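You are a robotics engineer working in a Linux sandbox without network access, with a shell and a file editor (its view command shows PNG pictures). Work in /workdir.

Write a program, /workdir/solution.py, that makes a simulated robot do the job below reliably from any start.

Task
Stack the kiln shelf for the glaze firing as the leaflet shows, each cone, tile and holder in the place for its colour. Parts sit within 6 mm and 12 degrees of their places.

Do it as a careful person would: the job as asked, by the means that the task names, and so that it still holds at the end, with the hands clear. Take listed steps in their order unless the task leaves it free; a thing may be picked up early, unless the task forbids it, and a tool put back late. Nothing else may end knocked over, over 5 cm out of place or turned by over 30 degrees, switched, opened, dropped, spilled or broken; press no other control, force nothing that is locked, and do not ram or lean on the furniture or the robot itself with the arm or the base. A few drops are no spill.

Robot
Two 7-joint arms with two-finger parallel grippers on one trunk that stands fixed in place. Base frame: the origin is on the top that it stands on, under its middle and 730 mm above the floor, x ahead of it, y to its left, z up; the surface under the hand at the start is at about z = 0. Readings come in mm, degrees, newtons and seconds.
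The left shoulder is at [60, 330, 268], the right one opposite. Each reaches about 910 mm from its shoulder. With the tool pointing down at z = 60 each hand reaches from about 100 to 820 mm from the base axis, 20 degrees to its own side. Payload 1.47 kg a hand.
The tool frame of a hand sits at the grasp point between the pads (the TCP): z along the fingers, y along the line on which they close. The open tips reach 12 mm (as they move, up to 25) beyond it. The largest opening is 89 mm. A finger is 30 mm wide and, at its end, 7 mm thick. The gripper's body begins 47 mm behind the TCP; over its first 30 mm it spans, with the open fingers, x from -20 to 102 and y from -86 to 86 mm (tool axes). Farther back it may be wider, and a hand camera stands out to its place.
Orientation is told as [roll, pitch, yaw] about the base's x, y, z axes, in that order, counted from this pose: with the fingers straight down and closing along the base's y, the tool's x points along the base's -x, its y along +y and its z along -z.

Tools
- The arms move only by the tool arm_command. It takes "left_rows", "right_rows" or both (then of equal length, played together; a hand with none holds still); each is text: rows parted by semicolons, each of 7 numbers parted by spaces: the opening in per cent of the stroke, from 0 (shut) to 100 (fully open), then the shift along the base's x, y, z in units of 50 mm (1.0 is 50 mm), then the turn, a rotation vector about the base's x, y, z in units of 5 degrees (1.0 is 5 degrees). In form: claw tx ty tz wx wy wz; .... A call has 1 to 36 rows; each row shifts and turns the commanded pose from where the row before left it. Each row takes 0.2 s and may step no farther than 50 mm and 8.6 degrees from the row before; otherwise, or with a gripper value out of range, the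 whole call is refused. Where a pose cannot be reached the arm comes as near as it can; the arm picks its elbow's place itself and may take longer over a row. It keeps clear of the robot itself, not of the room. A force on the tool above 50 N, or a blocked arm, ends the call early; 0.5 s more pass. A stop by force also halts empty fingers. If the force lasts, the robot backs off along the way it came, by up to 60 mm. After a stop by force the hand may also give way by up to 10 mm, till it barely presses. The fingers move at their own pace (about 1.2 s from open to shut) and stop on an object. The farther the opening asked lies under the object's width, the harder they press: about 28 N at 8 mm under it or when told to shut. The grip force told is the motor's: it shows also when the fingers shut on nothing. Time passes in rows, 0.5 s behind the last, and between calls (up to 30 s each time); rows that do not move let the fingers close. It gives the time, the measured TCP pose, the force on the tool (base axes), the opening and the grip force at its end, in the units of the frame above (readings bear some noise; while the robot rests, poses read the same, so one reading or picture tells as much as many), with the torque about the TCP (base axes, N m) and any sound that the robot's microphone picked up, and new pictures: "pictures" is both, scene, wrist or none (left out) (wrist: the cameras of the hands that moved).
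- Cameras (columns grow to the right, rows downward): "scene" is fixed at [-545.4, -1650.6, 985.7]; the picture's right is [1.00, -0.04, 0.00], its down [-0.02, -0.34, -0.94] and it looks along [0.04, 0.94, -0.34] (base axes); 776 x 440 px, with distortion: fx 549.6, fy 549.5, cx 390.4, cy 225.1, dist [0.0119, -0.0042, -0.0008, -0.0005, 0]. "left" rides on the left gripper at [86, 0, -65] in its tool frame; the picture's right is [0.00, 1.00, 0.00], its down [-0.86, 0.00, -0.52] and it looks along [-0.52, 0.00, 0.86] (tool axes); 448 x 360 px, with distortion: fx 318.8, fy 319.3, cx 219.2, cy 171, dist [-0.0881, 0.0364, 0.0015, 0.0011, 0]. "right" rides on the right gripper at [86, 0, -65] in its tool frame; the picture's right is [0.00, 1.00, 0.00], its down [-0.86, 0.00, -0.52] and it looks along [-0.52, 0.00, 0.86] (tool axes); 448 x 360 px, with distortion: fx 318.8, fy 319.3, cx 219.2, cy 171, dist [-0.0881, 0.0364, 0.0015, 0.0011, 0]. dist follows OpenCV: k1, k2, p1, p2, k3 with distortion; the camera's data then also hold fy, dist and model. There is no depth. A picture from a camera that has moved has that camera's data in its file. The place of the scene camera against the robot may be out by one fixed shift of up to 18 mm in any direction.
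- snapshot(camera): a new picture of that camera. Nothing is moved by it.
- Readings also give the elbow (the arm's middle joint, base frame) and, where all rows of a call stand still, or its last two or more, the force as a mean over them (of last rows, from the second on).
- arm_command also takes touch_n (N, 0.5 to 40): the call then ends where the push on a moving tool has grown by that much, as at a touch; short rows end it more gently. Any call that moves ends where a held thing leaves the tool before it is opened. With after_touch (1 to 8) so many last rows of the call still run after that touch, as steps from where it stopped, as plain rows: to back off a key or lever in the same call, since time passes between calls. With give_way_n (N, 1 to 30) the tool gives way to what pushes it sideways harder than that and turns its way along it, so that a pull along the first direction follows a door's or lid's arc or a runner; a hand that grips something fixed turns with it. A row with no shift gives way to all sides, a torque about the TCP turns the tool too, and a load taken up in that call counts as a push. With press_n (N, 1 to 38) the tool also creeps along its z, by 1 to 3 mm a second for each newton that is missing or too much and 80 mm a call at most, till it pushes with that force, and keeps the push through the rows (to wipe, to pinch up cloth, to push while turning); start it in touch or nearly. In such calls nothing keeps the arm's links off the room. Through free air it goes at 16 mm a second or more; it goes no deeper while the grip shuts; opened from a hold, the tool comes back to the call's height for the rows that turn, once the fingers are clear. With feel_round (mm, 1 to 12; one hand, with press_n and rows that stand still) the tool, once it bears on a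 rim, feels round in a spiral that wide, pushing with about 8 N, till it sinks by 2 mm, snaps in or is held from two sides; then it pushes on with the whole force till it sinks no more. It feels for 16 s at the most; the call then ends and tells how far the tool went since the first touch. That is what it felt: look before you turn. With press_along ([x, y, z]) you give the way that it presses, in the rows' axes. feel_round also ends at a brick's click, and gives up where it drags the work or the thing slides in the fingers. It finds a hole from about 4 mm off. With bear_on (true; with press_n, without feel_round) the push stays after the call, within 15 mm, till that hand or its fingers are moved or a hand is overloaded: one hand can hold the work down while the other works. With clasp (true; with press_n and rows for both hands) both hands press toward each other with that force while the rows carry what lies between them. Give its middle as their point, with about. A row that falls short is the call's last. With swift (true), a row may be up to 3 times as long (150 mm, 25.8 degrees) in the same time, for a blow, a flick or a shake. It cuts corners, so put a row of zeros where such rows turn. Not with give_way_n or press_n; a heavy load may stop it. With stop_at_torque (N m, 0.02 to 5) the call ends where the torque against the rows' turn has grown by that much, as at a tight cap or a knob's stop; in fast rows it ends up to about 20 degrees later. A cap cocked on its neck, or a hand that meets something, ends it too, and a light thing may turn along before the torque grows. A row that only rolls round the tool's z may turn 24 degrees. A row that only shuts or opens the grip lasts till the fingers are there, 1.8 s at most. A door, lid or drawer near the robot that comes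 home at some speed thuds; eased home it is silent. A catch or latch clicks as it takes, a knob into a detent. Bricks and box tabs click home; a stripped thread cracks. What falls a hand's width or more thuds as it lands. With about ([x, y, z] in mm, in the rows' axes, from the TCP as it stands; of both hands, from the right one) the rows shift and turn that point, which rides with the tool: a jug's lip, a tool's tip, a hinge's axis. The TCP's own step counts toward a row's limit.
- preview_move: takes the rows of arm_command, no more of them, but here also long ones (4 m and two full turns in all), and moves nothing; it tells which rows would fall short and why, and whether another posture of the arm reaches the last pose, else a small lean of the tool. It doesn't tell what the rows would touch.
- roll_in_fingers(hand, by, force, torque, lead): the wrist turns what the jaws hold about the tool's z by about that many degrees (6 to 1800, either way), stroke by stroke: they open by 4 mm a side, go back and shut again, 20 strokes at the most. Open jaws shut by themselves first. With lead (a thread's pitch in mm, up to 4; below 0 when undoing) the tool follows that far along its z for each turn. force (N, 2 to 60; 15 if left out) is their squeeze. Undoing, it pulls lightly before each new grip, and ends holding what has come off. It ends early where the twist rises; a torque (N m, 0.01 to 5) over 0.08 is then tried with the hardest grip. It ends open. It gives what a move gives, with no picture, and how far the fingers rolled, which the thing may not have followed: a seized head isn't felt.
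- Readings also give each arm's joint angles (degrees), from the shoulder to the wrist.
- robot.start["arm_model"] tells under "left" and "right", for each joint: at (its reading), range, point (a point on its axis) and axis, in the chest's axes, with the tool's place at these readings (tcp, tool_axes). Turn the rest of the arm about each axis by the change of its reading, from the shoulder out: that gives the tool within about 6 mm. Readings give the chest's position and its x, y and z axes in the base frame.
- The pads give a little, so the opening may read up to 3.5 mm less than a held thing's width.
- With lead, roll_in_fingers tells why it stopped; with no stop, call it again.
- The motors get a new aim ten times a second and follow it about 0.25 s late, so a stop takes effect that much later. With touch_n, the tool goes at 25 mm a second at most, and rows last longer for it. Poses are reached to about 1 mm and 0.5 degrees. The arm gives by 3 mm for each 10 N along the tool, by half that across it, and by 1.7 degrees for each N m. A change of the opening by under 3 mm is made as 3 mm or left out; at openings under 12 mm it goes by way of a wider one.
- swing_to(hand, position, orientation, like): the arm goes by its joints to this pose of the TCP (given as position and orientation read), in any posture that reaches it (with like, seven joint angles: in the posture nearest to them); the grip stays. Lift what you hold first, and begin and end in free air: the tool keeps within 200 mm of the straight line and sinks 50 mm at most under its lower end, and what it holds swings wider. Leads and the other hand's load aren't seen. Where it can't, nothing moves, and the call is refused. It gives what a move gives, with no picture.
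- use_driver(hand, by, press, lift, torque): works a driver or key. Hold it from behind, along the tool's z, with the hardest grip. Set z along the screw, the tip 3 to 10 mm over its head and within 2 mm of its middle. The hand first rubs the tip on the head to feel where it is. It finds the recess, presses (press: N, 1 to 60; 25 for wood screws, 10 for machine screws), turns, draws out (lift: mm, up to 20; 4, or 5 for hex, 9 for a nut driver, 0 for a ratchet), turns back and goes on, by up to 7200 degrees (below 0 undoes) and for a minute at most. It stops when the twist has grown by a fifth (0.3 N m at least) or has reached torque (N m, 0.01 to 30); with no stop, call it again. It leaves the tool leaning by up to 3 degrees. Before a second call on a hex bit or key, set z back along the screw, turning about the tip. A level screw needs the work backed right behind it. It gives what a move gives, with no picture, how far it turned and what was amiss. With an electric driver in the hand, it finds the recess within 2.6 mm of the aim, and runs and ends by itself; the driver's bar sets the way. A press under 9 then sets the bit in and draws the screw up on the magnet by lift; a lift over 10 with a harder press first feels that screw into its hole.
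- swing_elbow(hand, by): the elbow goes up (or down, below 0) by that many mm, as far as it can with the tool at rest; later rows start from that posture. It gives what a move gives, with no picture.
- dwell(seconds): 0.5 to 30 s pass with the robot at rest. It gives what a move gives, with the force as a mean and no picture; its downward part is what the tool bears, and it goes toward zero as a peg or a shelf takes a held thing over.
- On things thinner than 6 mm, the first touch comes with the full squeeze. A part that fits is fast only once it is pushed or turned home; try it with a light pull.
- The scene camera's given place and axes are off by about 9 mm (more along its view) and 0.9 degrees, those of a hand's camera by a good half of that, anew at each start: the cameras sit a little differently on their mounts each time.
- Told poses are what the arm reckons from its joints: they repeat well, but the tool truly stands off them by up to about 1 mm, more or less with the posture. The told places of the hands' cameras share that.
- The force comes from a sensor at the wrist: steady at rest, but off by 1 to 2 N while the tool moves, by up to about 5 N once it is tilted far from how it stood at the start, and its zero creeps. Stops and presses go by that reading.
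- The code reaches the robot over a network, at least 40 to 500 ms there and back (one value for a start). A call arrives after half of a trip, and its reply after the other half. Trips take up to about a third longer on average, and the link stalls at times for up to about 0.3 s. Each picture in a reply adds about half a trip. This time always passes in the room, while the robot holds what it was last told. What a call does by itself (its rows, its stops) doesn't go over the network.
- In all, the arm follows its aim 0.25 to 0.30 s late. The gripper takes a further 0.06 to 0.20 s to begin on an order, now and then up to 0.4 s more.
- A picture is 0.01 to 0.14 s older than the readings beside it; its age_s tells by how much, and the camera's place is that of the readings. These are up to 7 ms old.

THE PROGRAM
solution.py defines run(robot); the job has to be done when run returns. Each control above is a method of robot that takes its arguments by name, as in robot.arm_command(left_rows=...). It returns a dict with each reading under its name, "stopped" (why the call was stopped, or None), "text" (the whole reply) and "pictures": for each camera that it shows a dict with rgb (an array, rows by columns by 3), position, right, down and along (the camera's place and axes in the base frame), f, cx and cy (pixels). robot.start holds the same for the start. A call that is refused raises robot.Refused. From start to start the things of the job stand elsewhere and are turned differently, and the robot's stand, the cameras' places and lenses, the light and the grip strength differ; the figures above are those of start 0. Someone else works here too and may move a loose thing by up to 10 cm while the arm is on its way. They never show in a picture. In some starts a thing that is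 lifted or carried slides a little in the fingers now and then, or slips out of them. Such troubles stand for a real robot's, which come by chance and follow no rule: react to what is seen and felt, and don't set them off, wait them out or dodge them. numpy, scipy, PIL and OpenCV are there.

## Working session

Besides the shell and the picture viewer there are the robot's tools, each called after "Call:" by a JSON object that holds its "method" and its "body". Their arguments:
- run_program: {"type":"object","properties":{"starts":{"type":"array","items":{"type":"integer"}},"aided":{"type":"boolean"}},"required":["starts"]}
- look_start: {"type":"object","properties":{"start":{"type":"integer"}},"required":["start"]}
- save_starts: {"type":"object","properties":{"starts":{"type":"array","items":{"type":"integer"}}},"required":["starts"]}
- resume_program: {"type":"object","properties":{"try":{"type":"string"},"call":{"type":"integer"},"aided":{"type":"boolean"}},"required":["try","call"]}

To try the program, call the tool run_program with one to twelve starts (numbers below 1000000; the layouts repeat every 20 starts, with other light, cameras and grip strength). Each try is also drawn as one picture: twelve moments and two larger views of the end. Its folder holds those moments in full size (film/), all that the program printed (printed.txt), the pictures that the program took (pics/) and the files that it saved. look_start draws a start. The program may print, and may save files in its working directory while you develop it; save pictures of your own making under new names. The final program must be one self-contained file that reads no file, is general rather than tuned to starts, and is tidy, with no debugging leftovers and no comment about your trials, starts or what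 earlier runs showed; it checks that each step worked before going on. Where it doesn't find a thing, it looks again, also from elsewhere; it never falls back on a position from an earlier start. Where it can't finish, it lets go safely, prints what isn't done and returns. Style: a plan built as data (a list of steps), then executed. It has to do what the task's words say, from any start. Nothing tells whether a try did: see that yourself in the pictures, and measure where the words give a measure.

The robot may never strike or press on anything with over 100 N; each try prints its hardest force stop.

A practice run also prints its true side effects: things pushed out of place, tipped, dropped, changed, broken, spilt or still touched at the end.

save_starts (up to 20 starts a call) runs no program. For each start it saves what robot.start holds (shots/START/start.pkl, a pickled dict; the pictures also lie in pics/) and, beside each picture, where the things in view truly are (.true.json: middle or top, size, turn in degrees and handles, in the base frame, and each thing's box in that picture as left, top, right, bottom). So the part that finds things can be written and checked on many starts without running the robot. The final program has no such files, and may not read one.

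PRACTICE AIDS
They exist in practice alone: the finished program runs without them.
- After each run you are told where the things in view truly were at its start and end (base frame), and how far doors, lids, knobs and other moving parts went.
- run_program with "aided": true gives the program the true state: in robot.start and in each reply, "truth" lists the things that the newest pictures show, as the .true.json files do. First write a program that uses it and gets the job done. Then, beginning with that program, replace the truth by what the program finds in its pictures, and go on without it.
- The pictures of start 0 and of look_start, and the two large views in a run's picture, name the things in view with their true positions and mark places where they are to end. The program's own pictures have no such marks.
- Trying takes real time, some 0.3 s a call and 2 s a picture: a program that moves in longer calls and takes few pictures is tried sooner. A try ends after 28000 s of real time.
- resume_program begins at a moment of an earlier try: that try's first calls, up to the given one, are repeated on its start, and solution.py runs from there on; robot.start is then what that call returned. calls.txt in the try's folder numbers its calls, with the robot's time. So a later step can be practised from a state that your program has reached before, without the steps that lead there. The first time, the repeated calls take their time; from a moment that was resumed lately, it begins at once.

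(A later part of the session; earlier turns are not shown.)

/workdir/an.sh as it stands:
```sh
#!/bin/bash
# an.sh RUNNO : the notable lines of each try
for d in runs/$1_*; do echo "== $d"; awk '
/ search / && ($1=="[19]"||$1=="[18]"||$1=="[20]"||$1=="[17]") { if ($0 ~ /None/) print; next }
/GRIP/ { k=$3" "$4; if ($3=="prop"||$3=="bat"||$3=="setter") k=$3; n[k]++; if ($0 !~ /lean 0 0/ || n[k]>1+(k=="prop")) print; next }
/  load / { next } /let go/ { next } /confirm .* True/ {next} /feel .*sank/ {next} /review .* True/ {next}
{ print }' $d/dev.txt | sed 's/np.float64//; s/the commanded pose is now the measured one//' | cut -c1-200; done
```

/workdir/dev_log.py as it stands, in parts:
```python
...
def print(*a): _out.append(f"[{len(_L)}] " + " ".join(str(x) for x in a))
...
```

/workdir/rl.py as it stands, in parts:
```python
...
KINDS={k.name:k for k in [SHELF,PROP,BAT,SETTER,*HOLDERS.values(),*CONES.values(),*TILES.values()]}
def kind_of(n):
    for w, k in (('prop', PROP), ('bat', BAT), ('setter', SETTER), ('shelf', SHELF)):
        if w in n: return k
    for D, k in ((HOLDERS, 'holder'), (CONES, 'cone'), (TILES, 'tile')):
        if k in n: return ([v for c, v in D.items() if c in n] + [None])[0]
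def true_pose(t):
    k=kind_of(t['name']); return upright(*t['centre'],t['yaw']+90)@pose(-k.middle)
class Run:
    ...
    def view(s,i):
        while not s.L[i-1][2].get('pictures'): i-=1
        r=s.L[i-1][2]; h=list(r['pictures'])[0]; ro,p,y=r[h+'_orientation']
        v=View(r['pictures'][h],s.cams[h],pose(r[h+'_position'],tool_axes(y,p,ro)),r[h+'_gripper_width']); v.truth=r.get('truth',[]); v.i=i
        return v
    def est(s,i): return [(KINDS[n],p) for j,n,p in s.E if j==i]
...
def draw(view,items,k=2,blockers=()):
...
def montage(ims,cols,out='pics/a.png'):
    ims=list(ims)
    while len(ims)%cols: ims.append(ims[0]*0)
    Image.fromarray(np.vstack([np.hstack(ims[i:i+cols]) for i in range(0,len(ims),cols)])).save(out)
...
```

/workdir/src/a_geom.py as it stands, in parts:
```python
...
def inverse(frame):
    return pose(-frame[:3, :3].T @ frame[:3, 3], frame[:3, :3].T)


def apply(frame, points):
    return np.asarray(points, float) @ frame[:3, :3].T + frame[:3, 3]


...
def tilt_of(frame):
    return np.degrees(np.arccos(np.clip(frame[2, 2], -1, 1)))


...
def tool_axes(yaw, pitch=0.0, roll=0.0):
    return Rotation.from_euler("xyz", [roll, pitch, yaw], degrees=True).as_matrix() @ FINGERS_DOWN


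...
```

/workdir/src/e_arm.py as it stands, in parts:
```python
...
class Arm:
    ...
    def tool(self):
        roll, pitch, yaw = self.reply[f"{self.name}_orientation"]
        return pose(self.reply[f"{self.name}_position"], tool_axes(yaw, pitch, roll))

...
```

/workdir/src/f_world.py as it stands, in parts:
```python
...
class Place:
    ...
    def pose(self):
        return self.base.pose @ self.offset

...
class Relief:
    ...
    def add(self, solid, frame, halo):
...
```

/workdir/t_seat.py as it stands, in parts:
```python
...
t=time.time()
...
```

Call:
{"method": "run_program", "body": {"starts": [1028,1029,1030,1031,1032,1033,1034,1035,1036,1037,1038,1039], "aided": true}}

```text
start 1028: the program ran to its end; ended at 777 s after 282 calls; force stops 0; side effects: none; picture: runs/027_start1028/film.png
truly, at the start (base frame, mm): kiln prop middle [308.0, 120.0, 40.0], turned -90.0 degrees; kiln prop middle [349.0, 186.0, 40.0], turned -26.0 degrees; narrow kiln bat middle [413.0, 190.0, 27.0], turned -90.0 degrees; test setter middle [169.0, 136.0, 21.0], turned -5.0 degrees; pink witness cone middle [188.0, -230.0, 45.0], turned -90.0 degrees; yellow witness cone middle [188.0, -290.0, 45.0], turned -90.0 degrees; white witness cone middle [188.0, -170.0, 45.0], turned -90.0 degrees; pale blue glaze tile middle [268.0, -265.0, 42.0], turned -90.0 degrees; unfired blue phone holder middle [378.0, -186.0, 32.0], turned -90.0 degrees; pale green glaze tile middle [268.0, -195.0, 42.0], turned -90.0 degrees; unfired green phone holder middle [474.0, -165.0, 30.0], turned 80.0 degrees; glaze load leaflet middle [578.0, 245.0, 133.0], turned -90.0 degrees; marked kiln shelf middle [303.0, -25.0, 18.0], turned -90.0 degrees; kiln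 load ware board middle [303.0, -25.0, 11.0], turned -90.0 degrees
truly, at the end (base frame, mm): kiln prop middle [363.0, -104.0, 52.0], turned -90.0 degrees; kiln prop middle [364.0, 55.0, 52.0], turned -90.0 degrees; narrow kiln bat middle [363.0, -23.0, 84.0], turned 90.0 degrees; test setter middle [247.0, -25.0, 33.0], turned -91.0 degrees; pink witness cone middle [249.0, 43.0, 66.0], turned -91.0 degrees; yellow witness cone middle [248.0, 12.0, 66.0], turned -90.0 degrees; white witness cone middle [247.0, -19.0, 66.0], turned -90.0 degrees; pale blue glaze tile middle [248.0, -55.0, 61.0], turned -90.0 degrees; unfired blue phone holder middle [363.0, -23.0, 44.0], turned -90.0 degrees; pale green glaze tile middle [247.0, -88.0, 61.0], turned -91.0 degrees; unfired green phone holder middle [362.0, -24.0, 109.0], turned -90.0 degrees; stout former middle [378.0, -699.0, 21.0], turned -90.0 degrees; glaze load leaflet middle [578.0, 245.0, 133.0], turned -90.0 degrees; former rest middle [378.0, -720.0, 6.0], turned -90.0 degrees
[282] The shelf is stacked.
[282] cpu 48 calls 282 troubles 1

start 1029: the program ran to its end; ended at 679 s after 238 calls; force stops 0; side effects: none; picture: runs/027_start1029/film.png
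truly, at the start (base frame, mm): kiln prop middle [358.0, 170.0, 40.0], turned -90.0 degrees; kiln prop middle [370.0, 305.0, 40.0], turned -126.0 degrees; narrow kiln bat middle [463.0, 240.0, 27.0], turned -90.0 degrees; test setter middle [196.0, 195.0, 21.0], turned -154.0 degrees; pink witness cone middle [238.0, -180.0, 45.0], turned -90.0 degrees; yellow witness cone middle [238.0, -240.0, 45.0], turned -90.0 degrees; white witness cone middle [238.0, -120.0, 45.0], turned -90.0 degrees; pale blue glaze tile middle [318.0, -215.0, 42.0], turned -90.0 degrees; unfired blue phone holder middle [430.0, -128.0, 32.0], turned -84.0 degrees; pale green glaze tile middle [318.0, -145.0, 42.0], turned -90.0 degrees; unfired green phone holder middle [378.0, -304.0, 31.0], turned 145.0 degrees; marked kiln shelf middle [353.0, 25.0, 18.0], turned -90.0 degrees; kiln load ware board middle [353.0, 25.0, 11.0], turned -90.0 degrees; glaze load leaflet middle [629.0, 259.0, 133.0], turned -89.0 degrees
truly, at the end (base frame, mm): kiln prop middle [414.0, -55.0, 52.0], turned 90.0 degrees; kiln prop middle [414.0, 106.0, 52.0], turned -90.0 degrees; narrow kiln bat middle [414.0, 24.0, 84.0], turned 90.0 degrees; test setter middle [300.0, 24.0, 33.0], turned -90.0 degrees; pink witness cone middle [300.0, 93.0, 66.0], turned -90.0 degrees; yellow witness cone middle [300.0, 61.0, 66.0], turned -90.0 degrees; white witness cone middle [300.0, 30.0, 66.0], turned -90.0 degrees; pale blue glaze tile middle [300.0, -6.0, 61.0], turned -90.0 degrees; unfired blue phone holder middle [412.0, 26.0, 44.0], turned -90.0 degrees; pale green glaze tile middle [300.0, -39.0, 61.0], turned -90.0 degrees; unfired green phone holder middle [413.0, 26.0, 109.0], turned -90.0 degrees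; stout former middle [428.0, -649.0, 21.0], turned -90.0 degrees; former rest middle [428.0, -670.0, 6.0], turned -90.0 degrees; black tray middle [238.0, -725.0, 15.0], turned -90.0 degrees
[238] The shelf is stacked.
[238] cpu 54 calls 238 troubles 0

start 1030: the program ran to its end; ended at 869 s after 301 calls; force stops 0; side effects: none; picture: runs/027_start1030/film.png
truly, at the start (base frame, mm): kiln prop middle [361.0, 232.0, 40.0], turned 149.0 degrees; kiln prop middle [382.0, 306.0, 40.0], turned 133.0 degrees; narrow kiln bat middle [463.0, 240.0, 27.0], turned -90.0 degrees; white witness cone middle [238.0, -120.0, 45.0], turned -90.0 degrees; pale blue glaze tile middle [318.0, -215.0, 42.0], turned -90.0 degrees; unfired blue phone holder middle [415.0, -139.0, 32.0], turned 89.0 degrees; pale green glaze tile middle [318.0, -145.0, 42.0], turned -90.0 degrees; unfired green phone holder middle [351.0, -286.0, 32.0], turned 88.0 degrees; marked kiln shelf middle [353.0, 25.0, 18.0], turned -90.0 degrees; glaze load leaflet middle [630.0, 279.0, 133.0], turned -90.0 degrees; kiln load ware board middle [353.0, 25.0, 11.0], turned -90.0 degrees
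truly, at the end (base frame, mm): kiln prop middle [411.0, -56.0, 52.0], turned 90.0 degrees; kiln prop middle [412.0, 105.0, 52.0], turned -90.0 degrees; narrow kiln bat middle [412.0, 26.0, 84.0], turned 90.0 degrees; test setter middle [296.0, 24.0, 33.0], turned -90.0 degrees; pink witness cone middle [296.0, 92.0, 66.0], turned -90.0 degrees; yellow witness cone middle [296.0, 60.0, 66.0], turned -90.0 degrees; white witness cone middle [296.0, 29.0, 66.0], turned -89.0 degrees; pale blue glaze tile middle [297.0, -7.0, 61.0], turned -90.0 degrees; unfired blue phone holder middle [412.0, 25.0, 44.0], turned -90.0 degrees; pale green glaze tile middle [297.0, -40.0, 61.0], turned -89.0 degrees; unfired green phone holder middle [413.0, 25.0, 109.0], turned -90.0 degrees; stout former middle [428.0, -649.0, 21.0], turned -90.0 degrees; former rest middle [428.0, -670.0, 6.0], turned -90.0 degrees; black tray middle [238.0, -725.0, 15.0], turned -90.0 degrees; glaze load leaflet middle [630.0, 279.0, 133.0], turned -90.0 degrees
[301] The shelf is stacked.
[301] cpu 62 calls 301 troubles 1

start 1031: the program ran to its end; ended at 675 s after 255 calls; force stops 0; side effects: none; picture: runs/027_start1031/film.png
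truly, at the start (base frame, mm): kiln prop middle [327.0, 134.0, 40.0], turned 23.0 degrees; kiln prop middle [328.0, 261.0, 40.0], turned -96.0 degrees; narrow kiln bat middle [463.0, 190.0, 27.0], turned -90.0 degrees; test setter middle [253.0, 193.0, 21.0], turned -90.0 degrees; pink witness cone middle [238.0, -230.0, 45.0], turned -90.0 degrees; yellow witness cone middle [238.0, -290.0, 45.0], turned -90.0 degrees; white witness cone middle [238.0, -170.0, 45.0], turned -90.0 degrees; pale blue glaze tile middle [318.0, -265.0, 42.0], turned -90.0 degrees; unfired blue phone holder middle [428.0, -186.0, 32.0], turned -90.0 degrees; pale green glaze tile middle [318.0, -195.0, 42.0], turned -90.0 degrees; unfired green phone holder middle [486.0, -283.0, 32.0], turned 100.0 degrees; marked kiln shelf middle [353.0, -25.0, 18.0], turned -90.0 degrees; kiln load ware board middle [353.0, -25.0, 11.0], turned -90.0 degrees; glaze load leaflet middle [628.0, 245.0, 133.0], turned -90.0 degrees
truly, at the end (base frame, mm): kiln prop middle [413.0, -106.0, 52.0], turned 90.0 degrees; kiln prop middle [412.0, 55.0, 52.0], turned -90.0 degrees; narrow kiln bat middle [413.0, -24.0, 84.0], turned -90.0 degrees; test setter middle [298.0, -24.0, 33.0], turned -91.0 degrees; pink witness cone middle [298.0, 43.0, 66.0], turned -90.0 degrees; yellow witness cone middle [298.0, 13.0, 66.0], turned -91.0 degrees; white witness cone middle [299.0, -18.0, 66.0], turned -91.0 degrees; pale blue glaze tile middle [298.0, -54.0, 61.0], turned -91.0 degrees; unfired blue phone holder middle [413.0, -25.0, 44.0], turned -90.0 degrees; pale green glaze tile middle [298.0, -88.0, 61.0], turned -91.0 degrees; unfired green phone holder middle [412.0, -24.0, 109.0], turned -90.0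 degrees; stout former middle [428.0, -699.0, 21.0], turned -90.0 degrees; former rest middle [428.0, -720.0, 6.0], turned -90.0 degrees
[255] The shelf is stacked.
[255] cpu 41 calls 255 troubles 1

start 1032: the program ran to its end; ended at 697 s after 240 calls; force stops 0; side effects: none; picture: runs/027_start1032/film.png
truly, at the start (base frame, mm): kiln prop middle [358.0, 368.0, 40.0], turned -52.0 degrees; kiln prop middle [369.0, 265.0, 40.0], turned -54.0 degrees; narrow kiln bat middle [463.0, 290.0, 27.0], turned -90.0 degrees; test setter middle [218.0, 287.0, 21.0], turned 136.0 degrees; white witness cone middle [238.0, -70.0, 45.0], turned -90.0 degrees; unfired blue phone holder middle [410.0, -137.0, 32.0], turned 20.0 degrees; pale green glaze tile middle [318.0, -95.0, 42.0], turned -90.0 degrees; unfired green phone holder middle [504.0, -231.0, 32.0], turned 179.0 degrees; marked kiln shelf middle [353.0, 75.0, 18.0], turned -90.0 degrees; kiln load ware board middle [353.0, 75.0, 11.0], turned -90.0 degrees; glaze load leaflet middle [628.0, 345.0, 133.0], turned -90.0 degrees; stout former middle [428.0, -599.0, 21.0], turned -90.0 degrees; former rest middle [428.0, -620.0, 6.0], turned -90.0 degrees
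truly, at the end (base frame, mm): kiln prop middle [413.0, 155.0, 52.0], turned -90.0 degrees; kiln prop middle [413.0, -6.0, 52.0], turned -90.0 degrees; narrow kiln bat middle [413.0, 77.0, 84.0], turned 90.0 degrees; test setter middle [300.0, 77.0, 33.0], turned -90.0 degrees; pink witness cone middle [300.0, 144.0, 66.0], turned -90.0 degrees; yellow witness cone middle [300.0, 113.0, 66.0], turned -90.0 degrees; white witness cone middle [300.0, 83.0, 66.0], turned -90.0 degrees; pale blue glaze tile middle [299.0, 43.0, 61.0], turned -90.0 degrees; unfired blue phone holder middle [412.0, 76.0, 44.0], turned -90.0 degrees; pale green glaze tile middle [299.0, 13.0, 61.0], turned -89.0 degrees; unfired green phone holder middle [412.0, 76.0, 109.0], turned -90.0 degrees; stout former middle [428.0, -599.0, 21.0], turned -90.0 degrees; former rest middle [428.0, -620.0, 6.0], turned -90.0 degrees; black tray middle [238.0, -675.0, 15.0], turned -90.0 degrees; glaze load leaflet middle [628.0, 345.0, 133.0], turned -90.0 degrees
[240] The shelf is stacked.
[240] cpu 33 calls 240 troubles 0

start 1033: the program ran to its end; ended at 743 s after 251 calls; force stops 0; side effects: none; picture: runs/027_start1033/film.png
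truly, at the start (base frame, mm): kiln prop middle [329.0, 269.0, 40.0], turned -132.0 degrees; kiln prop middle [379.0, 349.0, 40.0], turned -91.0 degrees; narrow kiln bat middle [463.0, 340.0, 27.0], turned -90.0 degrees; test setter middle [199.0, 345.0, 21.0], turned -55.0 degrees; pink witness cone middle [238.0, -80.0, 45.0], turned -90.0 degrees; white witness cone middle [238.0, -20.0, 45.0], turned -90.0 degrees; unfired blue phone holder middle [491.0, -83.0, 32.0], turned -19.0 degrees; pale green glaze tile middle [318.0, -45.0, 42.0], turned -90.0 degrees; unfired green phone holder middle [473.0, -179.0, 32.0], turned 80.0 degrees; marked kiln shelf middle [353.0, 125.0, 18.0], turned -90.0 degrees; kiln load ware board middle [353.0, 125.0, 11.0], turned -90.0 degrees; glaze load leaflet middle [629.0, 393.0, 133.0], turned -90.0 degrees
truly, at the end (base frame, mm): kiln prop middle [413.0, 46.0, 52.0], turned 90.0 degrees; kiln prop middle [413.0, 206.0, 52.0], turned 90.0 degrees; narrow kiln bat middle [413.0, 125.0, 84.0], turned -90.0 degrees; test setter middle [297.0, 126.0, 33.0], turned -90.0 degrees; pink witness cone middle [297.0, 193.0, 66.0], turned -90.0 degrees; yellow witness cone middle [297.0, 163.0, 66.0], turned -90.0 degrees; white witness cone middle [296.0, 132.0, 66.0], turned -90.0 degrees; pale blue glaze tile middle [297.0, 96.0, 61.0], turned 90.0 degrees; unfired blue phone holder middle [413.0, 126.0, 44.0], turned -90.0 degrees; pale green glaze tile middle [297.0, 61.0, 61.0], turned 90.0 degrees; unfired green phone holder middle [412.0, 127.0, 109.0], turned -91.0 degrees; stout former middle [428.0, -549.0, 21.0], turned -90.0 degrees; former rest middle [428.0, -570.0, 6.0], turned -90.0 degrees; black tray middle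 [238.0, -625.0, 15.0], turned -90.0 degrees; glaze load leaflet middle [629.0, 393.0, 133.0], turned -90.0 degrees
[251] The shelf is stacked.
[251] cpu 41 calls 251 troubles 0

start 1034: the program ran to its end; ended at 638 s after 240 calls; force stops 0; side effects: none; picture: runs/027_start1034/film.png
truly, at the start (base frame, mm): kiln prop middle [368.0, 188.0, 40.0], turned -80.0 degrees; kiln prop middle [370.0, 322.0, 40.0], turned -62.0 degrees; narrow kiln bat middle [463.0, 240.0, 27.0], turned -90.0 degrees; test setter middle [221.0, 223.0, 21.0], turned -26.0 degrees; pink witness cone middle [238.0, -180.0, 45.0], turned -90.0 degrees; white witness cone middle [238.0, -120.0, 45.0], turned -90.0 degrees; unfired blue phone holder middle [195.0, -52.0, 32.0], turned 152.0 degrees; pale green glaze tile middle [318.0, -145.0, 42.0], turned -90.0 degrees; unfired green phone holder middle [525.0, -151.0, 30.0], turned 31.0 degrees; marked kiln shelf middle [353.0, 25.0, 18.0], turned -90.0 degrees; kiln load ware board middle [353.0, 25.0, 11.0], turned -90.0 degrees; glaze load leaflet middle [628.0, 295.0, 133.0], turned -90.0 degrees
truly, at the end (base frame, mm): kiln prop middle [413.0, -56.0, 52.0], turned -90.0 degrees; kiln prop middle [412.0, 106.0, 52.0], turned 90.0 degrees; narrow kiln bat middle [413.0, 23.0, 84.0], turned 90.0 degrees; test setter middle [298.0, 24.0, 33.0], turned -90.0 degrees; pink witness cone middle [298.0, 91.0, 66.0], turned -89.0 degrees; yellow witness cone middle [297.0, 61.0, 66.0], turned -90.0 degrees; white witness cone middle [297.0, 30.0, 66.0], turned -90.0 degrees; pale blue glaze tile middle [298.0, -7.0, 61.0], turned -89.0 degrees; unfired blue phone holder middle [413.0, 24.0,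 44.0], turned -90.0 degrees; pale green glaze tile middle [299.0, -40.0, 61.0], turned -89.0 degrees; unfired green phone holder middle [413.0, 25.0, 109.0], turned -89.0 degrees; stout former middle [428.0, -649.0, 21.0], turned -90.0 degrees; former rest middle [428.0, -670.0, 6.0], turned -90.0 degrees; black tray middle [238.0, -725.0, 15.0], turned -90.0 degrees; glaze load leaflet middle [628.0, 295.0, 133.0], turned -90.0 degrees
[240] The shelf is stacked.
[240] cpu 41 calls 240 troubles 0

start 1035: the program ran to its end; ended at 896 s after 323 calls; force stops 0; side effects: none; picture: runs/027_start1035/film.png
truly, at the start (base frame, mm): kiln prop middle [332.0, 83.0, 40.0], turned -108.0 degrees; narrow kiln bat middle [413.0, 140.0, 27.0], turned -90.0 degrees; test setter middle [144.0, 83.0, 21.0], turned -102.0 degrees; pink witness cone middle [188.0, -280.0, 45.0], turned -90.0 degrees; yellow witness cone middle [188.0, -340.0, 45.0], turned -90.0 degrees; white witness cone middle [188.0, -220.0, 45.0], turned -90.0 degrees; pale blue glaze tile middle [268.0, -315.0, 42.0], turned -90.0 degrees; unfired blue phone holder middle [353.0, -298.0, 32.0], turned 42.0 degrees; pale green glaze tile middle [268.0, -245.0, 42.0], turned -90.0 degrees; unfired green phone holder middle [290.0, -406.0, 30.0], turned -83.0 degrees; marked kiln shelf middle [303.0, -75.0, 18.0], turned -90.0 degrees; kiln load ware board middle [303.0, -75.0, 11.0], turned -90.0 degrees; glaze load leaflet middle [578.0, 195.0, 133.0], turned -90.0 degrees; stout former middle [378.0, -749.0, 21.0], turned -90.0 degrees; former rest middle [378.0, -770.0, 6.0], turned -90.0 degrees
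truly, at the end (base frame, mm): kiln prop middle [364.0, -155.0, 52.0], turned 90.0 degrees; kiln prop middle [363.0, 5.0, 52.0], turned 90.0 degrees; narrow kiln bat middle [364.0, -75.0, 84.0], turned -90.0 degrees; test setter middle [249.0, -75.0, 33.0], turned -90.0 degrees; pink witness cone middle [249.0, -7.0, 66.0], turned -90.0 degrees; yellow witness cone middle [249.0, -38.0, 66.0], turned -90.0 degrees; white witness cone middle [250.0, -70.0, 66.0], turned -90.0 degrees; pale blue glaze tile middle [250.0, -106.0, 61.0], turned -90.0 degrees; unfired blue phone holder middle [363.0, -74.0, 44.0], turned -90.0 degrees; pale green glaze tile middle [250.0, -139.0, 61.0], turned -90.0 degrees; unfired green phone holder middle [363.0, -74.0, 109.0], turned -90.0 degrees; stout former middle [378.0, -749.0, 21.0], turned -90.0 degrees; glaze load leaflet middle [578.0, 195.0, 133.0], turned -90.0 degrees
[323] The shelf is stacked.
[323] cpu 60 calls 323 troubles 2

start 1036: the program ran to its end; ended at 630 s after 237 calls; force stops 0; side effects: none; picture: runs/027_start1036/film.png
truly, at the start (base frame, mm): kiln prop middle [349.0, 148.0, 40.0], turned -32.0 degrees; kiln prop middle [353.0, 257.0, 40.0], turned 16.0 degrees; narrow kiln bat middle [463.0, 190.0, 27.0], turned -90.0 degrees; test setter middle [253.0, 193.0, 21.0], turned -90.0 degrees; pink witness cone middle [238.0, -230.0, 45.0], turned -90.0 degrees; yellow witness cone middle [238.0, -290.0, 45.0], turned -90.0 degrees; white witness cone middle [238.0, -170.0, 45.0], turned -90.0 degrees; pale blue glaze tile middle [318.0, -265.0, 42.0], turned -90.0 degrees; unfired blue phone holder middle [473.0, -215.0, 32.0], turned -102.0 degrees; pale green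 glaze tile middle [318.0, -195.0, 42.0], turned -90.0 degrees; unfired green phone holder middle [491.0, -353.0, 31.0], turned 26.0 degrees; marked kiln shelf middle [353.0, -25.0, 18.0], turned -90.0 degrees; kiln load ware board middle [353.0, -25.0, 11.0], turned -90.0 degrees; glaze load leaflet middle [628.0, 245.0, 133.0], turned -90.0 degrees
truly, at the end (base frame, mm): kiln prop middle [412.0, -105.0, 52.0], turned 90.0 degrees; kiln prop middle [413.0, 56.0, 52.0], turned -90.0 degrees; narrow kiln bat middle [413.0, -24.0, 84.0], turned -90.0 degrees; test setter middle [297.0, -26.0, 33.0], turned -90.0 degrees; pink witness cone middle [298.0, 43.0, 66.0], turned -90.0 degrees; yellow witness cone middle [298.0, 11.0, 66.0], turned -90.0 degrees; white witness cone middle [298.0, -19.0, 66.0], turned -90.0 degrees; pale blue glaze tile middle [298.0, -56.0, 61.0], turned -90.0 degrees; unfired blue phone holder middle [413.0, -24.0, 44.0], turned -90.0 degrees; pale green glaze tile middle [298.0, -90.0, 61.0], turned -90.0 degrees; unfired green phone holder middle [413.0, -25.0, 109.0], turned -91.0 degrees; stout former middle [428.0, -699.0, 21.0], turned -90.0 degrees; former rest middle [428.0, -720.0, 6.0], turned -90.0 degrees
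[237] The shelf is stacked.
[237] cpu 31 calls 237 troubles 0

start 1037: the program ran to its end; ended at 719 s after 279 calls; force stops 0; side effects: none; picture: runs/027_start1037/film.png
truly, at the start (base frame, mm): kiln prop middle [358.0, 170.0, 40.0], turned -90.0 degrees; kiln prop middle [357.0, 307.0, 40.0], turned 31.0 degrees; narrow kiln bat middle [463.0, 240.0, 27.0], turned -90.0 degrees; test setter middle [253.0, 243.0, 21.0], turned -90.0 degrees; pale blue glaze tile middle [318.0, -215.0, 42.0], turned -90.0 degrees; unfired blue phone holder middle [383.0, -130.0, 32.0], turned 83.0 degrees; pale green glaze tile middle [318.0, -145.0, 42.0], turned -90.0 degrees; unfired green phone holder middle [468.0, -294.0, 32.0], turned -33.0 degrees; glaze load leaflet middle [629.0, 289.0, 133.0], turned -90.0 degrees; marked kiln shelf middle [353.0, 25.0, 18.0], turned -90.0 degrees; kiln load ware board middle [353.0, 25.0, 11.0], turned -90.0 degrees
truly, at the end (base frame, mm): kiln prop middle [414.0, -55.0, 52.0], turned 90.0 degrees; kiln prop middle [412.0, 104.0, 52.0], turned -90.0 degrees; narrow kiln bat middle [413.0, 24.0, 84.0], turned 90.0 degrees; test setter middle [298.0, 24.0, 33.0], turned -90.0 degrees; pink witness cone middle [298.0, 92.0, 66.0], turned -90.0 degrees; yellow witness cone middle [298.0, 61.0, 66.0], turned -90.0 degrees; white witness cone middle [298.0, 31.0, 66.0], turned -90.0 degrees; pale blue glaze tile middle [299.0, -5.0, 61.0], turned -90.0 degrees; unfired blue phone holder middle [413.0, 25.0, 44.0], turned -90.0 degrees; pale green glaze tile middle [298.0, -40.0, 61.0], turned -90.0 degrees; unfired green phone holder middle [412.0, 25.0, 109.0], turned -89.0 degrees; stout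 former middle [428.0, -649.0, 21.0], turned -90.0 degrees; former rest middle [428.0, -670.0, 6.0], turned -90.0 degrees; black tray middle [238.0, -725.0, 15.0], turned -90.0 degrees; glaze load leaflet middle [629.0, 289.0, 133.0], turned -90.0 degrees
[279] The shelf is stacked.
[279] cpu 53 calls 279 troubles 0

start 1038: the program ran to its end; ended at 742 s after 246 calls; force stops 0; side effects: none; picture: runs/027_start1038/film.png
truly, at the start (base frame, mm): kiln prop middle [374.0, 204.0, 40.0], turned -73.0 degrees; kiln prop middle [370.0, 311.0, 40.0], turned -93.0 degrees; narrow kiln bat middle [463.0, 240.0, 27.0], turned -90.0 degrees; test setter middle [200.0, 161.0, 21.0], turned -92.0 degrees; white witness cone middle [238.0, -120.0, 45.0], turned -90.0 degrees; pale blue glaze tile middle [318.0, -215.0, 42.0], turned -90.0 degrees; unfired blue phone holder middle [418.0, -194.0, 32.0], turned 92.0 degrees; pale green glaze tile middle [318.0, -145.0, 42.0], turned -90.0 degrees; unfired green phone holder middle [407.0, -311.0, 28.0], turned 88.0 degrees; marked kiln shelf middle [353.0, 25.0, 18.0], turned -90.0 degrees; kiln load ware board middle [353.0, 25.0, 11.0], turned -90.0 degrees; glaze load leaflet middle [628.0, 295.0, 133.0], turned -90.0 degrees
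truly, at the end (base frame, mm): kiln prop middle [413.0, -56.0, 52.0], turned -90.0 degrees; kiln prop middle [414.0, 107.0, 52.0], turned 90.0 degrees; narrow kiln bat middle [413.0, 25.0, 84.0], turned 90.0 degrees; test setter middle [299.0, 26.0, 33.0], turned -90.0 degrees; pink witness cone middle [298.0, 94.0, 66.0], turned -90.0 degrees; yellow witness cone middle [300.0, 62.0, 66.0], turned -90.0 degrees; white witness cone middle [300.0, 32.0, 66.0], turned -90.0 degrees; pale blue glaze tile middle [299.0, -4.0, 61.0], turned -90.0 degrees; unfired blue phone holder middle [414.0, 27.0, 44.0], turned -90.0 degrees; pale green glaze tile middle [299.0, -38.0, 61.0], turned -90.0 degrees; unfired green phone holder middle [413.0, 26.0, 109.0], turned -90.0 degrees; stout former middle [428.0, -649.0, 21.0], turned -90.0 degrees; former rest middle [428.0, -670.0, 6.0], turned -90.0 degrees; black tray middle [238.0, -725.0, 15.0], turned -90.0 degrees; glaze load leaflet middle [628.0, 295.0, 133.0], turned -90.0 degrees
[246] The shelf is stacked.
[246] cpu 49 calls 246 troubles 0

start 1039: the program ran to its end; ended at 659 s after 254 calls; force stops 0; side effects: none; picture: runs/027_start1039/film.png
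truly, at the start (base frame, mm): kiln prop middle [308.0, 170.0, 40.0], turned -90.0 degrees; kiln prop middle [325.0, 301.0, 40.0], turned -56.0 degrees; narrow kiln bat middle [413.0, 240.0, 27.0], turned -90.0 degrees; test setter middle [161.0, 208.0, 21.0], turned 27.0 degrees; pink witness cone middle [188.0, -180.0, 45.0], turned -90.0 degrees; white witness cone middle [188.0, -120.0, 45.0], turned -90.0 degrees; unfired blue phone holder middle [388.0, -192.0, 32.0], turned 81.0 degrees; pale green glaze tile middle [268.0, -145.0, 42.0], turned -90.0 degrees; unfired green phone holder middle [287.0, -279.0, 32.0], turned 16.0 degrees; marked kiln shelf middle [303.0, 25.0, 18.0], turned -90.0 degrees; kiln load ware board middle [303.0, 25.0, 11.0], turned -90.0 degrees; glaze load leaflet middle [578.0, 295.0, 133.0], turned -90.0 degrees
truly, at the end (base frame, mm): kiln prop middle [364.0, -55.0, 52.0], turned 90.0 degrees; kiln prop middle [363.0, 105.0, 52.0], turned -90.0 degrees; narrow kiln bat middle [364.0, 26.0, 84.0], turned 90.0 degrees; test setter middle [249.0, 26.0, 33.0], turned -90.0 degrees; pink witness cone middle [249.0, 93.0, 66.0], turned -90.0 degrees; yellow witness cone middle [249.0, 63.0, 66.0], turned -90.0 degrees; white witness cone middle [249.0, 32.0, 66.0], turned -90.0 degrees; pale blue glaze tile middle [250.0, -4.0, 61.0], turned -90.0 degrees; unfired blue phone holder middle [363.0, 26.0, 44.0], turned -90.0 degrees; pale green glaze tile middle [250.0, -38.0, 61.0], turned -89.0 degrees; unfired green phone holder middle [364.0, 25.0, 109.0], turned -90.0 degrees; stout former middle [378.0, -649.0, 21.0], turned -90.0 degrees; glaze load leaflet middle [578.0, 295.0, 133.0], turned -90.0 degrees; former rest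 middle [378.0, -670.0, 6.0], turned -90.0 degrees; black tray middle [188.0, -725.0, 15.0], turned -90.0 degrees
[254] The shelf is stacked.
[254] cpu 32 calls 254 troubles 1
```

```bash
cd /workdir && ./an.sh 027 | grep -v "GRIP\|stacked\|carry interrupted" | head -120
```

```text
== runs/027_start1028
[194] Trouble: the pink cone has been shifted
[232]   feel ['the left tool went since the first touch: [-1.5, 0.4, 0.0]'] None
[282] cpu 48 calls 282 troubles 1
== runs/027_start1029
[187]   SLID 0.92 w 14.8 [ 0.   0.5 -3.1] 0.2 err [ 1.  -0.2  2.6] 0.1 tilt 0/0
[238] cpu 54 calls 238 troubles 0
== runs/027_start1030
[74]   SLID 0.82 w 59.2 [-1.1 -0.6  0.7] 7.4 err [-1.9 -0.1 -1.1] -0.1 tilt 6/1
[77] Trouble: the blue holder has swung round in the fingers
[93] search blue holder ((0.83), [343.0, 242.0, 32.0], 0, 0) err [-1.  -0.1  0.2] -0.2 tilt 0/0
[109]   SLID 0.82 w 59.2 [-0.   0.7  5.2] 10.4 err [-0.4  0.8 -4.8] -0.1 tilt 11/0
[109]   SLID 0.78 w 59.2 [1.1 1.1 0.7] -0.4 err [-0.8  0.2 -1.3] -0.0 tilt 0/0
[301] cpu 62 calls 301 troubles 1
== runs/027_start1031
[122] Trouble: the setter is not between the fingers
[132] search setter ((0.78), [300.0, 164.0, 21.0], 2, 0) err [ 0.3 -0.  -0. ] 0.2 tilt 0/0
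[255] cpu 41 calls 255 troubles 1
== runs/027_start1032
[225]   feel ['the right tool went since the first touch: [-0.1, 0.5, -0.2]'] None
[240] cpu 33 calls 240 troubles 0
== runs/027_start1033
[46]   SLID 0.72 w 55.9 [-0.2 -0.  18.4] 1.9 err [-0.4  0.1  0.6] -0.3 tilt 2/0
[48]   SLID 0.79 w 55.9 [-1.1 -0.6 19.3] 0.4 err [-0.2  1.2  0.1] -0.1 tilt 0/0
[50]   SLID 0.73 w 55.9 [-0.8 -0.6 22.2] 0.4 err [-0.1  1.3 -0.8] 0.1 tilt 0/0
[156]   feel ['the left tool went since the first touch: [0.1, 0.8, -0.1]'] None
[210]   SLID 0.81 w 6.0 [ 0.9 -0.2  3.4] -1.0 err [-0.3  0.4 -0.5] -0.1 tilt 1/0
[251] cpu 41 calls 251 troubles 0
== runs/027_start1034
[240] cpu 41 calls 240 troubles 0
== runs/027_start1035
[66]   SLID 0.76 w 59.7 [-0.6  0.3  5.6] 11.4 err [-0.  -0.2 -5. ] -0.8 tilt 12/0
[73] Trouble: the blue holder has swung round in the fingers
[89] search blue holder ((0.83), [377.0, -250.0, 32.0], 5, 0) err [-0.2  0.3  0.2] 0.3 tilt 0/0
[95] Trouble: the blue holder is not between the fingers
[105] search blue holder ((0.79), [400.0, -346.0, 32.0], 5, 0) err [ 0.2 -0.7  0.2] 0.0 tilt 0/0
[247]   SLID 0.87 w 15.2 [-0.4  0.8 -1.2] -0.1 err [ 0.4 -0.3  0.8] 0.3 tilt 0/0
[323] cpu 60 calls 323 troubles 2
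== runs/027_start1036
[102]   SLID 0.64 w 59.2 [ 0.5 -0.  -0.9] -2.9 err [-1.   0.4 -0.3] 1.8 tilt 17/18
[237] cpu 31 calls 237 troubles 0
== runs/027_start1037
[279] cpu 53 calls 279 troubles 0
== runs/027_start1038
[246] cpu 49 calls 246 troubles 0
== runs/027_start1039
[145] Trouble: the left arm fell short
[254] cpu 32 calls 254 troubles 1
```

```bash
cd /workdir && grep -n "" runs/027_start1030/dev.txt | sed -n 33,66p | cut -c1-130;  grep -n "" runs/027_start1035/dev.txt | sed -n 33,52p | cut -c1-130; cat > /tmp/q.py <<'E'
from rl import *
ims=[]
for name,cs in (('027_start1030',(72,74,77,109)),('027_start1035',(64,66,70,73))):
    R=Run(name)
    for c in cs:
        v=R.view(c); ims.append(draw(v,[(k.shaded,p) for k,p in R.est(v.i)[:1]],1.05))
montage(ims,4)
E
python /tmp/q.py
```

```text
33:[53]   load 0.72 w 56.1 [ 0.4 -0.8  0.3] 0.0 err [-0.7  0.2  0.2] 0.0 tilt 0/0
34:[54]   load 0.7 w 56.1 [ 0.5 -0.6  0.3] 0.0 err [-0.2  0.1 -0.6] 0.0 tilt 0/0
35:[54]   load 0.69 w 56.1 [ 0.6 -0.6  0.3] 0.2 err [-0.3  0.3 -0.6] 0.1 tilt 0/0
36:[54]   let go [0. 0. 0.]
37:[58]   confirm prop True 0.84 err [-0.2  0.1 -0.6] 0.3 tilt 0/0
38:[58]   load shelf 0.7 err [-1.3 -0.   0. ] 0.1 tilt 0/0
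39:[60] GRIP blue holder right w 60 yaw 89 -90 lean 0 0 to [412.  25.  24.] open 80.0 80.0 cost 0.8 cpu 36
40:[61]   confirm blue holder True 0.81 err [-2.2  1.9  0.2] 0.2 tilt 0/0
41:[66]   load 0.88 w 59.2 [-0.8  0.4 -0.5] 0.6 err [-1.5  2.   0.1] -0.2 tilt 1/0
42:[68]   load 0.84 w 59.2 [-1.3  0.5 -0.5] 0.4 err [-3.   1.8 -0.2] -0.1 tilt 0/0
43:[69]   load 0.82 w 59.2 [-1.4 -0.2 -0.6] 1.1 err [-2.7  1.   0.2] 0.3 tilt 1/0
44:[70]   load 0.78 w 59.2 [-1.3 -0.6 -0.6] 0.8 err [-3.1  0.1  0. ] 0.4 tilt 0/0
45:[71]   load 0.84 w 59.2 [-0.5 -0.4 -0.6] 0.7 err [-1.8  0.6  0.2] 0.5 tilt 0/1
46:[72]   load 0.82 w 59.2 [-0.5 -0.4 -0.7] 1.3 err [-1.3 -0.2  0.2] -0.1 tilt 1/1
47:[72]   load 0.82 w 59.2 [-0.5 -0.4 -0.7] 1.3 err [-1.3 -0.2  0.2] -0.1 tilt 1/1
48:[73]   load 0.82 w 59.2 [-1.  -0.6 -0.7] 1.1 err [-2.1 -0.4  0.9] -0.1 tilt 0/1
49:[74]   load 0.81 w 59.2 [-1.  -0.5 -0.8] 1.3 err [-1.8 -0.3  0.9] -0.1 tilt 0/1
50:[74]   SLID 0.82 w 59.2 [-1.1 -0.6  0.7] 7.4 err [-1.9 -0.1 -1.1] -0.1 tilt 6/1
51:[75]   load 0.88 w 59.2 [-0.8 -0.6  0.6] 7.4 err [-1.3 -0.1 -0.9] -0.1 tilt 6/1
52:[76]   load 0.92 w 59.2 [-1.  -0.5  0.6] 7.6 err [-2.2 -0.1 -0.5] 0.3 tilt 0/7
53:[77]   load 0.0 w 59.2 [-1.2 -0.9  0.6] 7.6 err [-2.3 -0.1 -0.7] 0.3 tilt 0/7
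54:[77] Trouble: the blue holder has swung round in the fingers
55:[93] search blue holder (np.float64(0.83), [343.0, 242.0, 32.0], 0, 0) err [-1.  -0.1  0.2] -0.2 tilt 0/0
56:[93]   load shelf 0.73 err [-1.3 -0.   0. ] 0.1 tilt 0/0
57:[96] GRIP blue holder left w 60 yaw 90 90 lean 0 0 to [412.  25.  24.] open 80.0 80.0 cost 0.4 cpu 44
58:[97]   confirm blue holder True 0.84 err [-0.7  0.3  0.2] -0.1 tilt 0/0
59:[102]   load 0.7 w 59.2 [ 0.5  0.5 -0.7] -0.0 err [-0.1  0.3 -0.9] -0.0 tilt 0/0
60:[104]   load 0.73 w 59.2 [ 0.9  0.5 -0.6] -0.1 err [ 0.2 -0.2  0. ] -0.0 tilt 0/0
61:[105]   load 0.75 w 59.2 [ 0.9  0.8 -0.6] -0.2 err [-0.8  0.4 -0.3] 0.0 tilt 0/0
62:[106]   load 0.75 w 59.2 [ 0.9  0.9 -0.6] 0.0 err [-0.7 -0.3 -0.1] -0.0 tilt 0/0
63:[107]   load 0.7 w 59.2 [ 0.9  0.7 -0.6] -0.2 err [ 0.2  0.6 -0.5] -0.0 tilt 0/0
64:[107]   load 0.7 w 59.2 [ 0.9  0.7 -0.6] -0.2 err [ 0.2  0.6 -0.5] -0.0 tilt 0/0
65:[108]   load 0.71 w 59.2 [ 0.6  0.3 -0.6] -0.1 err [0.1 0.6 0.2] -0.0 tilt 0/0
66:[109]   SLID 0.82 w 59.2 [-0.   0.7  5.2] 10.4 err [-0.4  0.8 -4.8] -0.1 tilt 11/0
33:[52]   load 0.85 w 56.0 [-0.8 -0.3  0.5] -0.2 err [0.2 0.6 0.4] 0.1 tilt 0/0
34:[53]   load 0.85 w 56.0 [-0.4 -0.3  0.6] -0.3 err [-0.   0.2 -0.1] 0.1 tilt 0/0
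35:[54]   load 0.82 w 56.0 [-0.7 -0.4  0.6] -0.2 err [ 0.7  0.4 -0.6] 0.1 tilt 0/0
36:[54]   load 0.86 w 56.0 [-0.9 -0.4  0.6] -0.4 err [ 0.7  0.6 -0.6] 0.1 tilt 0/0
37:[54]   let go [0. 0. 0.]
38:[58]   confirm prop True 0.76 err [ 0.6  0.7 -0.6] 0.4 tilt 0/0
39:[58]   load shelf 0.84 err [0.4 0.2 0. ] 0.0 tilt 0/0
40:[60] GRIP blue holder right w 60 yaw -139 90 lean 0 0 to [363. -75.  24.] open 80.0 80.0 cost 1.3 cpu 16
41:[61]   confirm blue holder True 0.79 err [-0.1  0.1  0.2] -0.8 tilt 0/0
42:[66]   SLID 0.76 w 59.7 [-0.6  0.3  5.6] 11.4 err [-0.  -0.2 -5. ] -0.8 tilt 12/0
43:[68]   load 0.7 w 59.7 [-0.7 -0.1  5.7] 11.3 err [-0.7 -0.3 -5.2] -0.3 tilt 8/3
44:[69]   load 0.79 w 59.7 [-1.1 -0.3  5.7] 11.3 err [-0.7  0.4 -4.9] -0.6 tilt 6/6
45:[70]   load 0.83 w 59.7 [-1.5 -0.   5.8] 11.0 err [-0.6  1.6 -4.4] 0.0 tilt 2/9
46:[71]   load 0.8 w 59.7 [-1.5  0.1  5.8] 11.1 err [-0.5  2.5 -5.1] -0.1 tilt 0/12
47:[71]   load 0.8 w 59.7 [-1.5  0.1  5.8] 11.1 err [-0.5  2.5 -5.1] -0.1 tilt 0/12
48:[72]   load 0.77 w 59.7 [-1.1  0.4  5.6] 11.7 err [ 0.2  1.5 -4.7] -0.1 tilt 1/11
49:[73] Trouble: the blue holder has swung round in the fingers
50:[89] search blue holder (np.float64(0.83), [377.0, -250.0, 32.0], 5, 0) err [-0.2  0.3  0.2] 0.3 tilt 0/0
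51:[89]   load shelf 0.83 err [0.4 0.2 0. ] 0.0 tilt 0/0
52:[91] GRIP blue holder right w 60 yaw -85 -90 lean 0 0 to [363. -75.  24.] open 80.0 80.0 cost 0.4 cpu 27
```

View /workdir/pics/a.png

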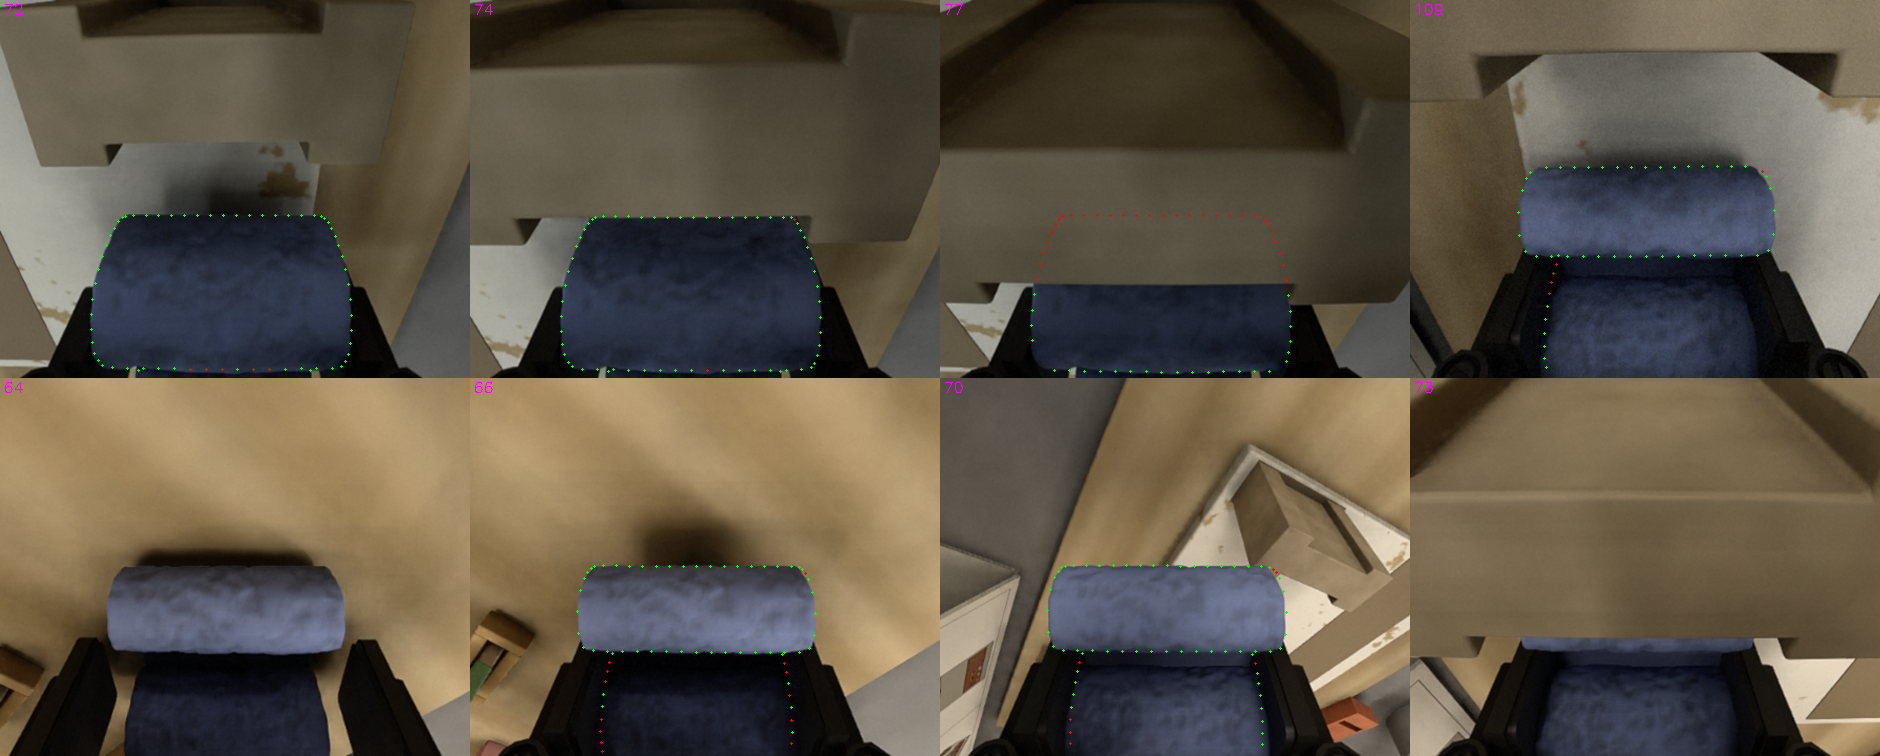

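```bash
cd /workdir && cat t_seat_data.py t_seat.py; ls -la seat*.pkl
```

```text
from rl import *
import os,re
out=[]
for d in sorted(glob.glob('runs/02[0-9]_*'))+sorted(glob.glob('runs/019_*')):
    name=os.path.basename(d)
    if not os.path.exists(d+'/est.pkl'): continue
    R=Run(name); seen=set(); first={}
    for call,kn,at in R.E:
        if call in seen: continue
        n,k,r=R.L[call-1]
        if n!='arm_command' or not r.get('pictures'): continue
        h=list(r['pictures'])[0]
        if r[h+'_grasp_force']<8 or r[h+'_gripper_width']>80: first.pop(kn,None); continue
        v=R.view(call); kind=KINDS[kn]; seen.add(call)
        T=[t for t in v.truth if kind_of(t['name']) is kind]
        if not T: continue
        m=apply(at,kind.middle); t=min(T,key=lambda t:np.linalg.norm(m-t['centre']))
        e=np.linalg.norm(m-t['centre'])
        rel=inverse(v.tool)@at
        if kn not in first and e<1.8: first[kn]=rel
        if kn not in first: continue
        a=v.tool@first[kn]
        if np.linalg.norm(apply(a,kind.middle)-t['centre'])<1.8 and abs(tilt_of(a)-t['tilt'])<1.6:
            out.append((name,call,kn,first[kn],r['pictures'][h],R.cams[h].mount,R.cams[h].cast,v.tool,r[h+'_gripper_width']))
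pickle.dump(out,open('seat.pkl','wb'))
import collections; print(collections.Counter(o[2] for o in out))
from rl import *
import collections,multiprocessing as mp
D=pickle.load(open('seat.pkl','rb'))
want=sys.argv[1]; every=int(sys.argv[2])
def one(i):
    name,call,kn,rel,pic,mount,cast,tool,w=D[i]; kind=KINDS[kn]
    v=View(pic,Camera(mount,cast),tool,w); true=tool@rel
    pinch=apply(tool,(0,0,tip_reach(w)-8)); rng=np.random.default_rng(i); res=[]
    for s,sw in ((0,0),(3,0),(6,rng.uniform(-3,3)),(rng.uniform(8,22),rng.uniform(-8,8))):
        up=way_up(tool); P=pose(pinch)
        at=shifted(P@pose(rotation=turn(tool[:3,1],sw))@inverse(P)@true,s*up)
        score,seen,slid=fit_in_jaws(kind,at,pinch,v,(),False)
        if score is None: seen=at
        e=(seen-true)[:3,3]
        res.append((score or 0,slid,np.linalg.norm(e[:2]),abs(e[2]),angle_between(seen,true)))
    return res
idx=[i for i,d in enumerate(D) if any(x in d[2] for x in want.split(','))][::every]
t=time.time()
with mp.Pool(2) as p: R=np.array(p.map(one,idx))
for kn in sorted({D[i][2] for i in idx}):
    m=np.array([D[i][2]==kn for i in idx]); r=R[m]
    print(f'{kn:13}',m.sum(),'| s0 min/med',r[:,0,0].min().round(2),np.median(r[:,0,0]).round(2),'false',int(r[:,0,1].sum()),*[f'| xy>2.5 {(r[:,k,2]>2.5).sum()} z>3.5 {(r[:,k,3]>3.5).sum()} a>4 {(r[:,k,4]>4).sum()} low {(r[:,k,0]<0.3).sum()}' for k in range(4)])
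print('bad0',[(D[i][0],D[i][1]) for i,r in zip(idx,R) if r[0,2]>2.5][:10],round(time.time()-t))
pickle.dump((idx,R),open('seat_res.pkl','wb'))
-rw-r--r-- 1 agent agent 644960513 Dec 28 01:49 seat.pkl
-rw-r--r-- 1 agent agent     14969 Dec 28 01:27 seat_res.pkl
```

```bash
cd /workdir && cat > t_seat_data.py <<'E'
from rl import *
import os,re
out=[]; n_=0
for d in sorted(glob.glob('runs/02[3-9]_*')):
    name=os.path.basename(d)
    if not os.path.exists(d+'/est.pkl'): continue
    R=Run(name); seen=set(); first={}
    for call,kn,at in R.E:
        if call in seen: continue
        n,k,r=R.L[call-1]
        if n!='arm_command' or not r.get('pictures'): continue
        h=list(r['pictures'])[0]
        if r[h+'_grasp_force']<8 or r[h+'_gripper_width']>80: first.pop(kn,None); continue
        ro,p,y=r[h+'_orientation']; tool=pose(r[h+'_position'],tool_axes(y,p,ro)); kind=KINDS[kn]; seen.add(call)
        T=[t for t in r.get('truth',[]) if kind_of(t['name']) is kind]
        if not T: continue
        m=apply(at,kind.middle); t=min(T,key=lambda t:np.linalg.norm(m-t['centre']))
        e=np.linalg.norm(m-t['centre'])
        rel=inverse(tool)@at
        if kn not in first and e<1.8: first[kn]=rel
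        if kn not in first and 'holder' in kn and t['tilt']<1: first[kn]=inverse(tool)@true_pose(t)
        if kn not in first: continue
        a=tool@first[kn]; n_+=1
        if np.linalg.norm(apply(a,kind.middle)-t['centre'])<2.2 and abs(tilt_of(a)-t['tilt'])<1.6 and ('holder' in kn or n_%3==0):
            pic=dict(r['pictures'][h]); pic['rgb']=np.asarray(pic['rgb'],'u1')
            out.append((name,call,kn,first[kn],pic,R.cams[h].mount,R.cams[h].cast,tool,r[h+'_gripper_width']))
pickle.dump(out,open('seat.pkl','wb'))
import collections; print(collections.Counter(o[2] for o in out))
E
python t_seat_data.py; ls -la seat.pkl; python t_seat.py holder 3
```

```text
Counter({'prop': 294, 'blue holder': 236, 'green holder': 204, 'bat': 72, 'yellow cone': 69, 'setter': 63, 'white cone': 62, 'pink cone': 61, 'blue tile': 61, 'green tile': 42})
-rw-r--r-- 1 agent agent 564081558 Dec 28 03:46 seat.pkl
blue holder   81 | s0 min/med 0.44 0.81 false 2 | xy>2.5 1 z>3.5 0 a>4 2 low 0 | xy>2.5 1 z>3.5 0 a>4 3 low 0 | xy>2.5 1 z>3.5 9 a>4 6 low 0 | xy>2.5 6 z>3.5 11 a>4 23 low 0
green holder  66 | s0 min/med 0.56 0.82 false 0 | xy>2.5 0 z>3.5 0 a>4 0 low 0 | xy>2.5 0 z>3.5 1 a>4 2 low 0 | xy>2.5 1 z>3.5 6 a>4 4 low 0 | xy>2.5 1 z>3.5 4 a>4 13 low 0
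bad0 [('027_start1039', 74)] 85
```

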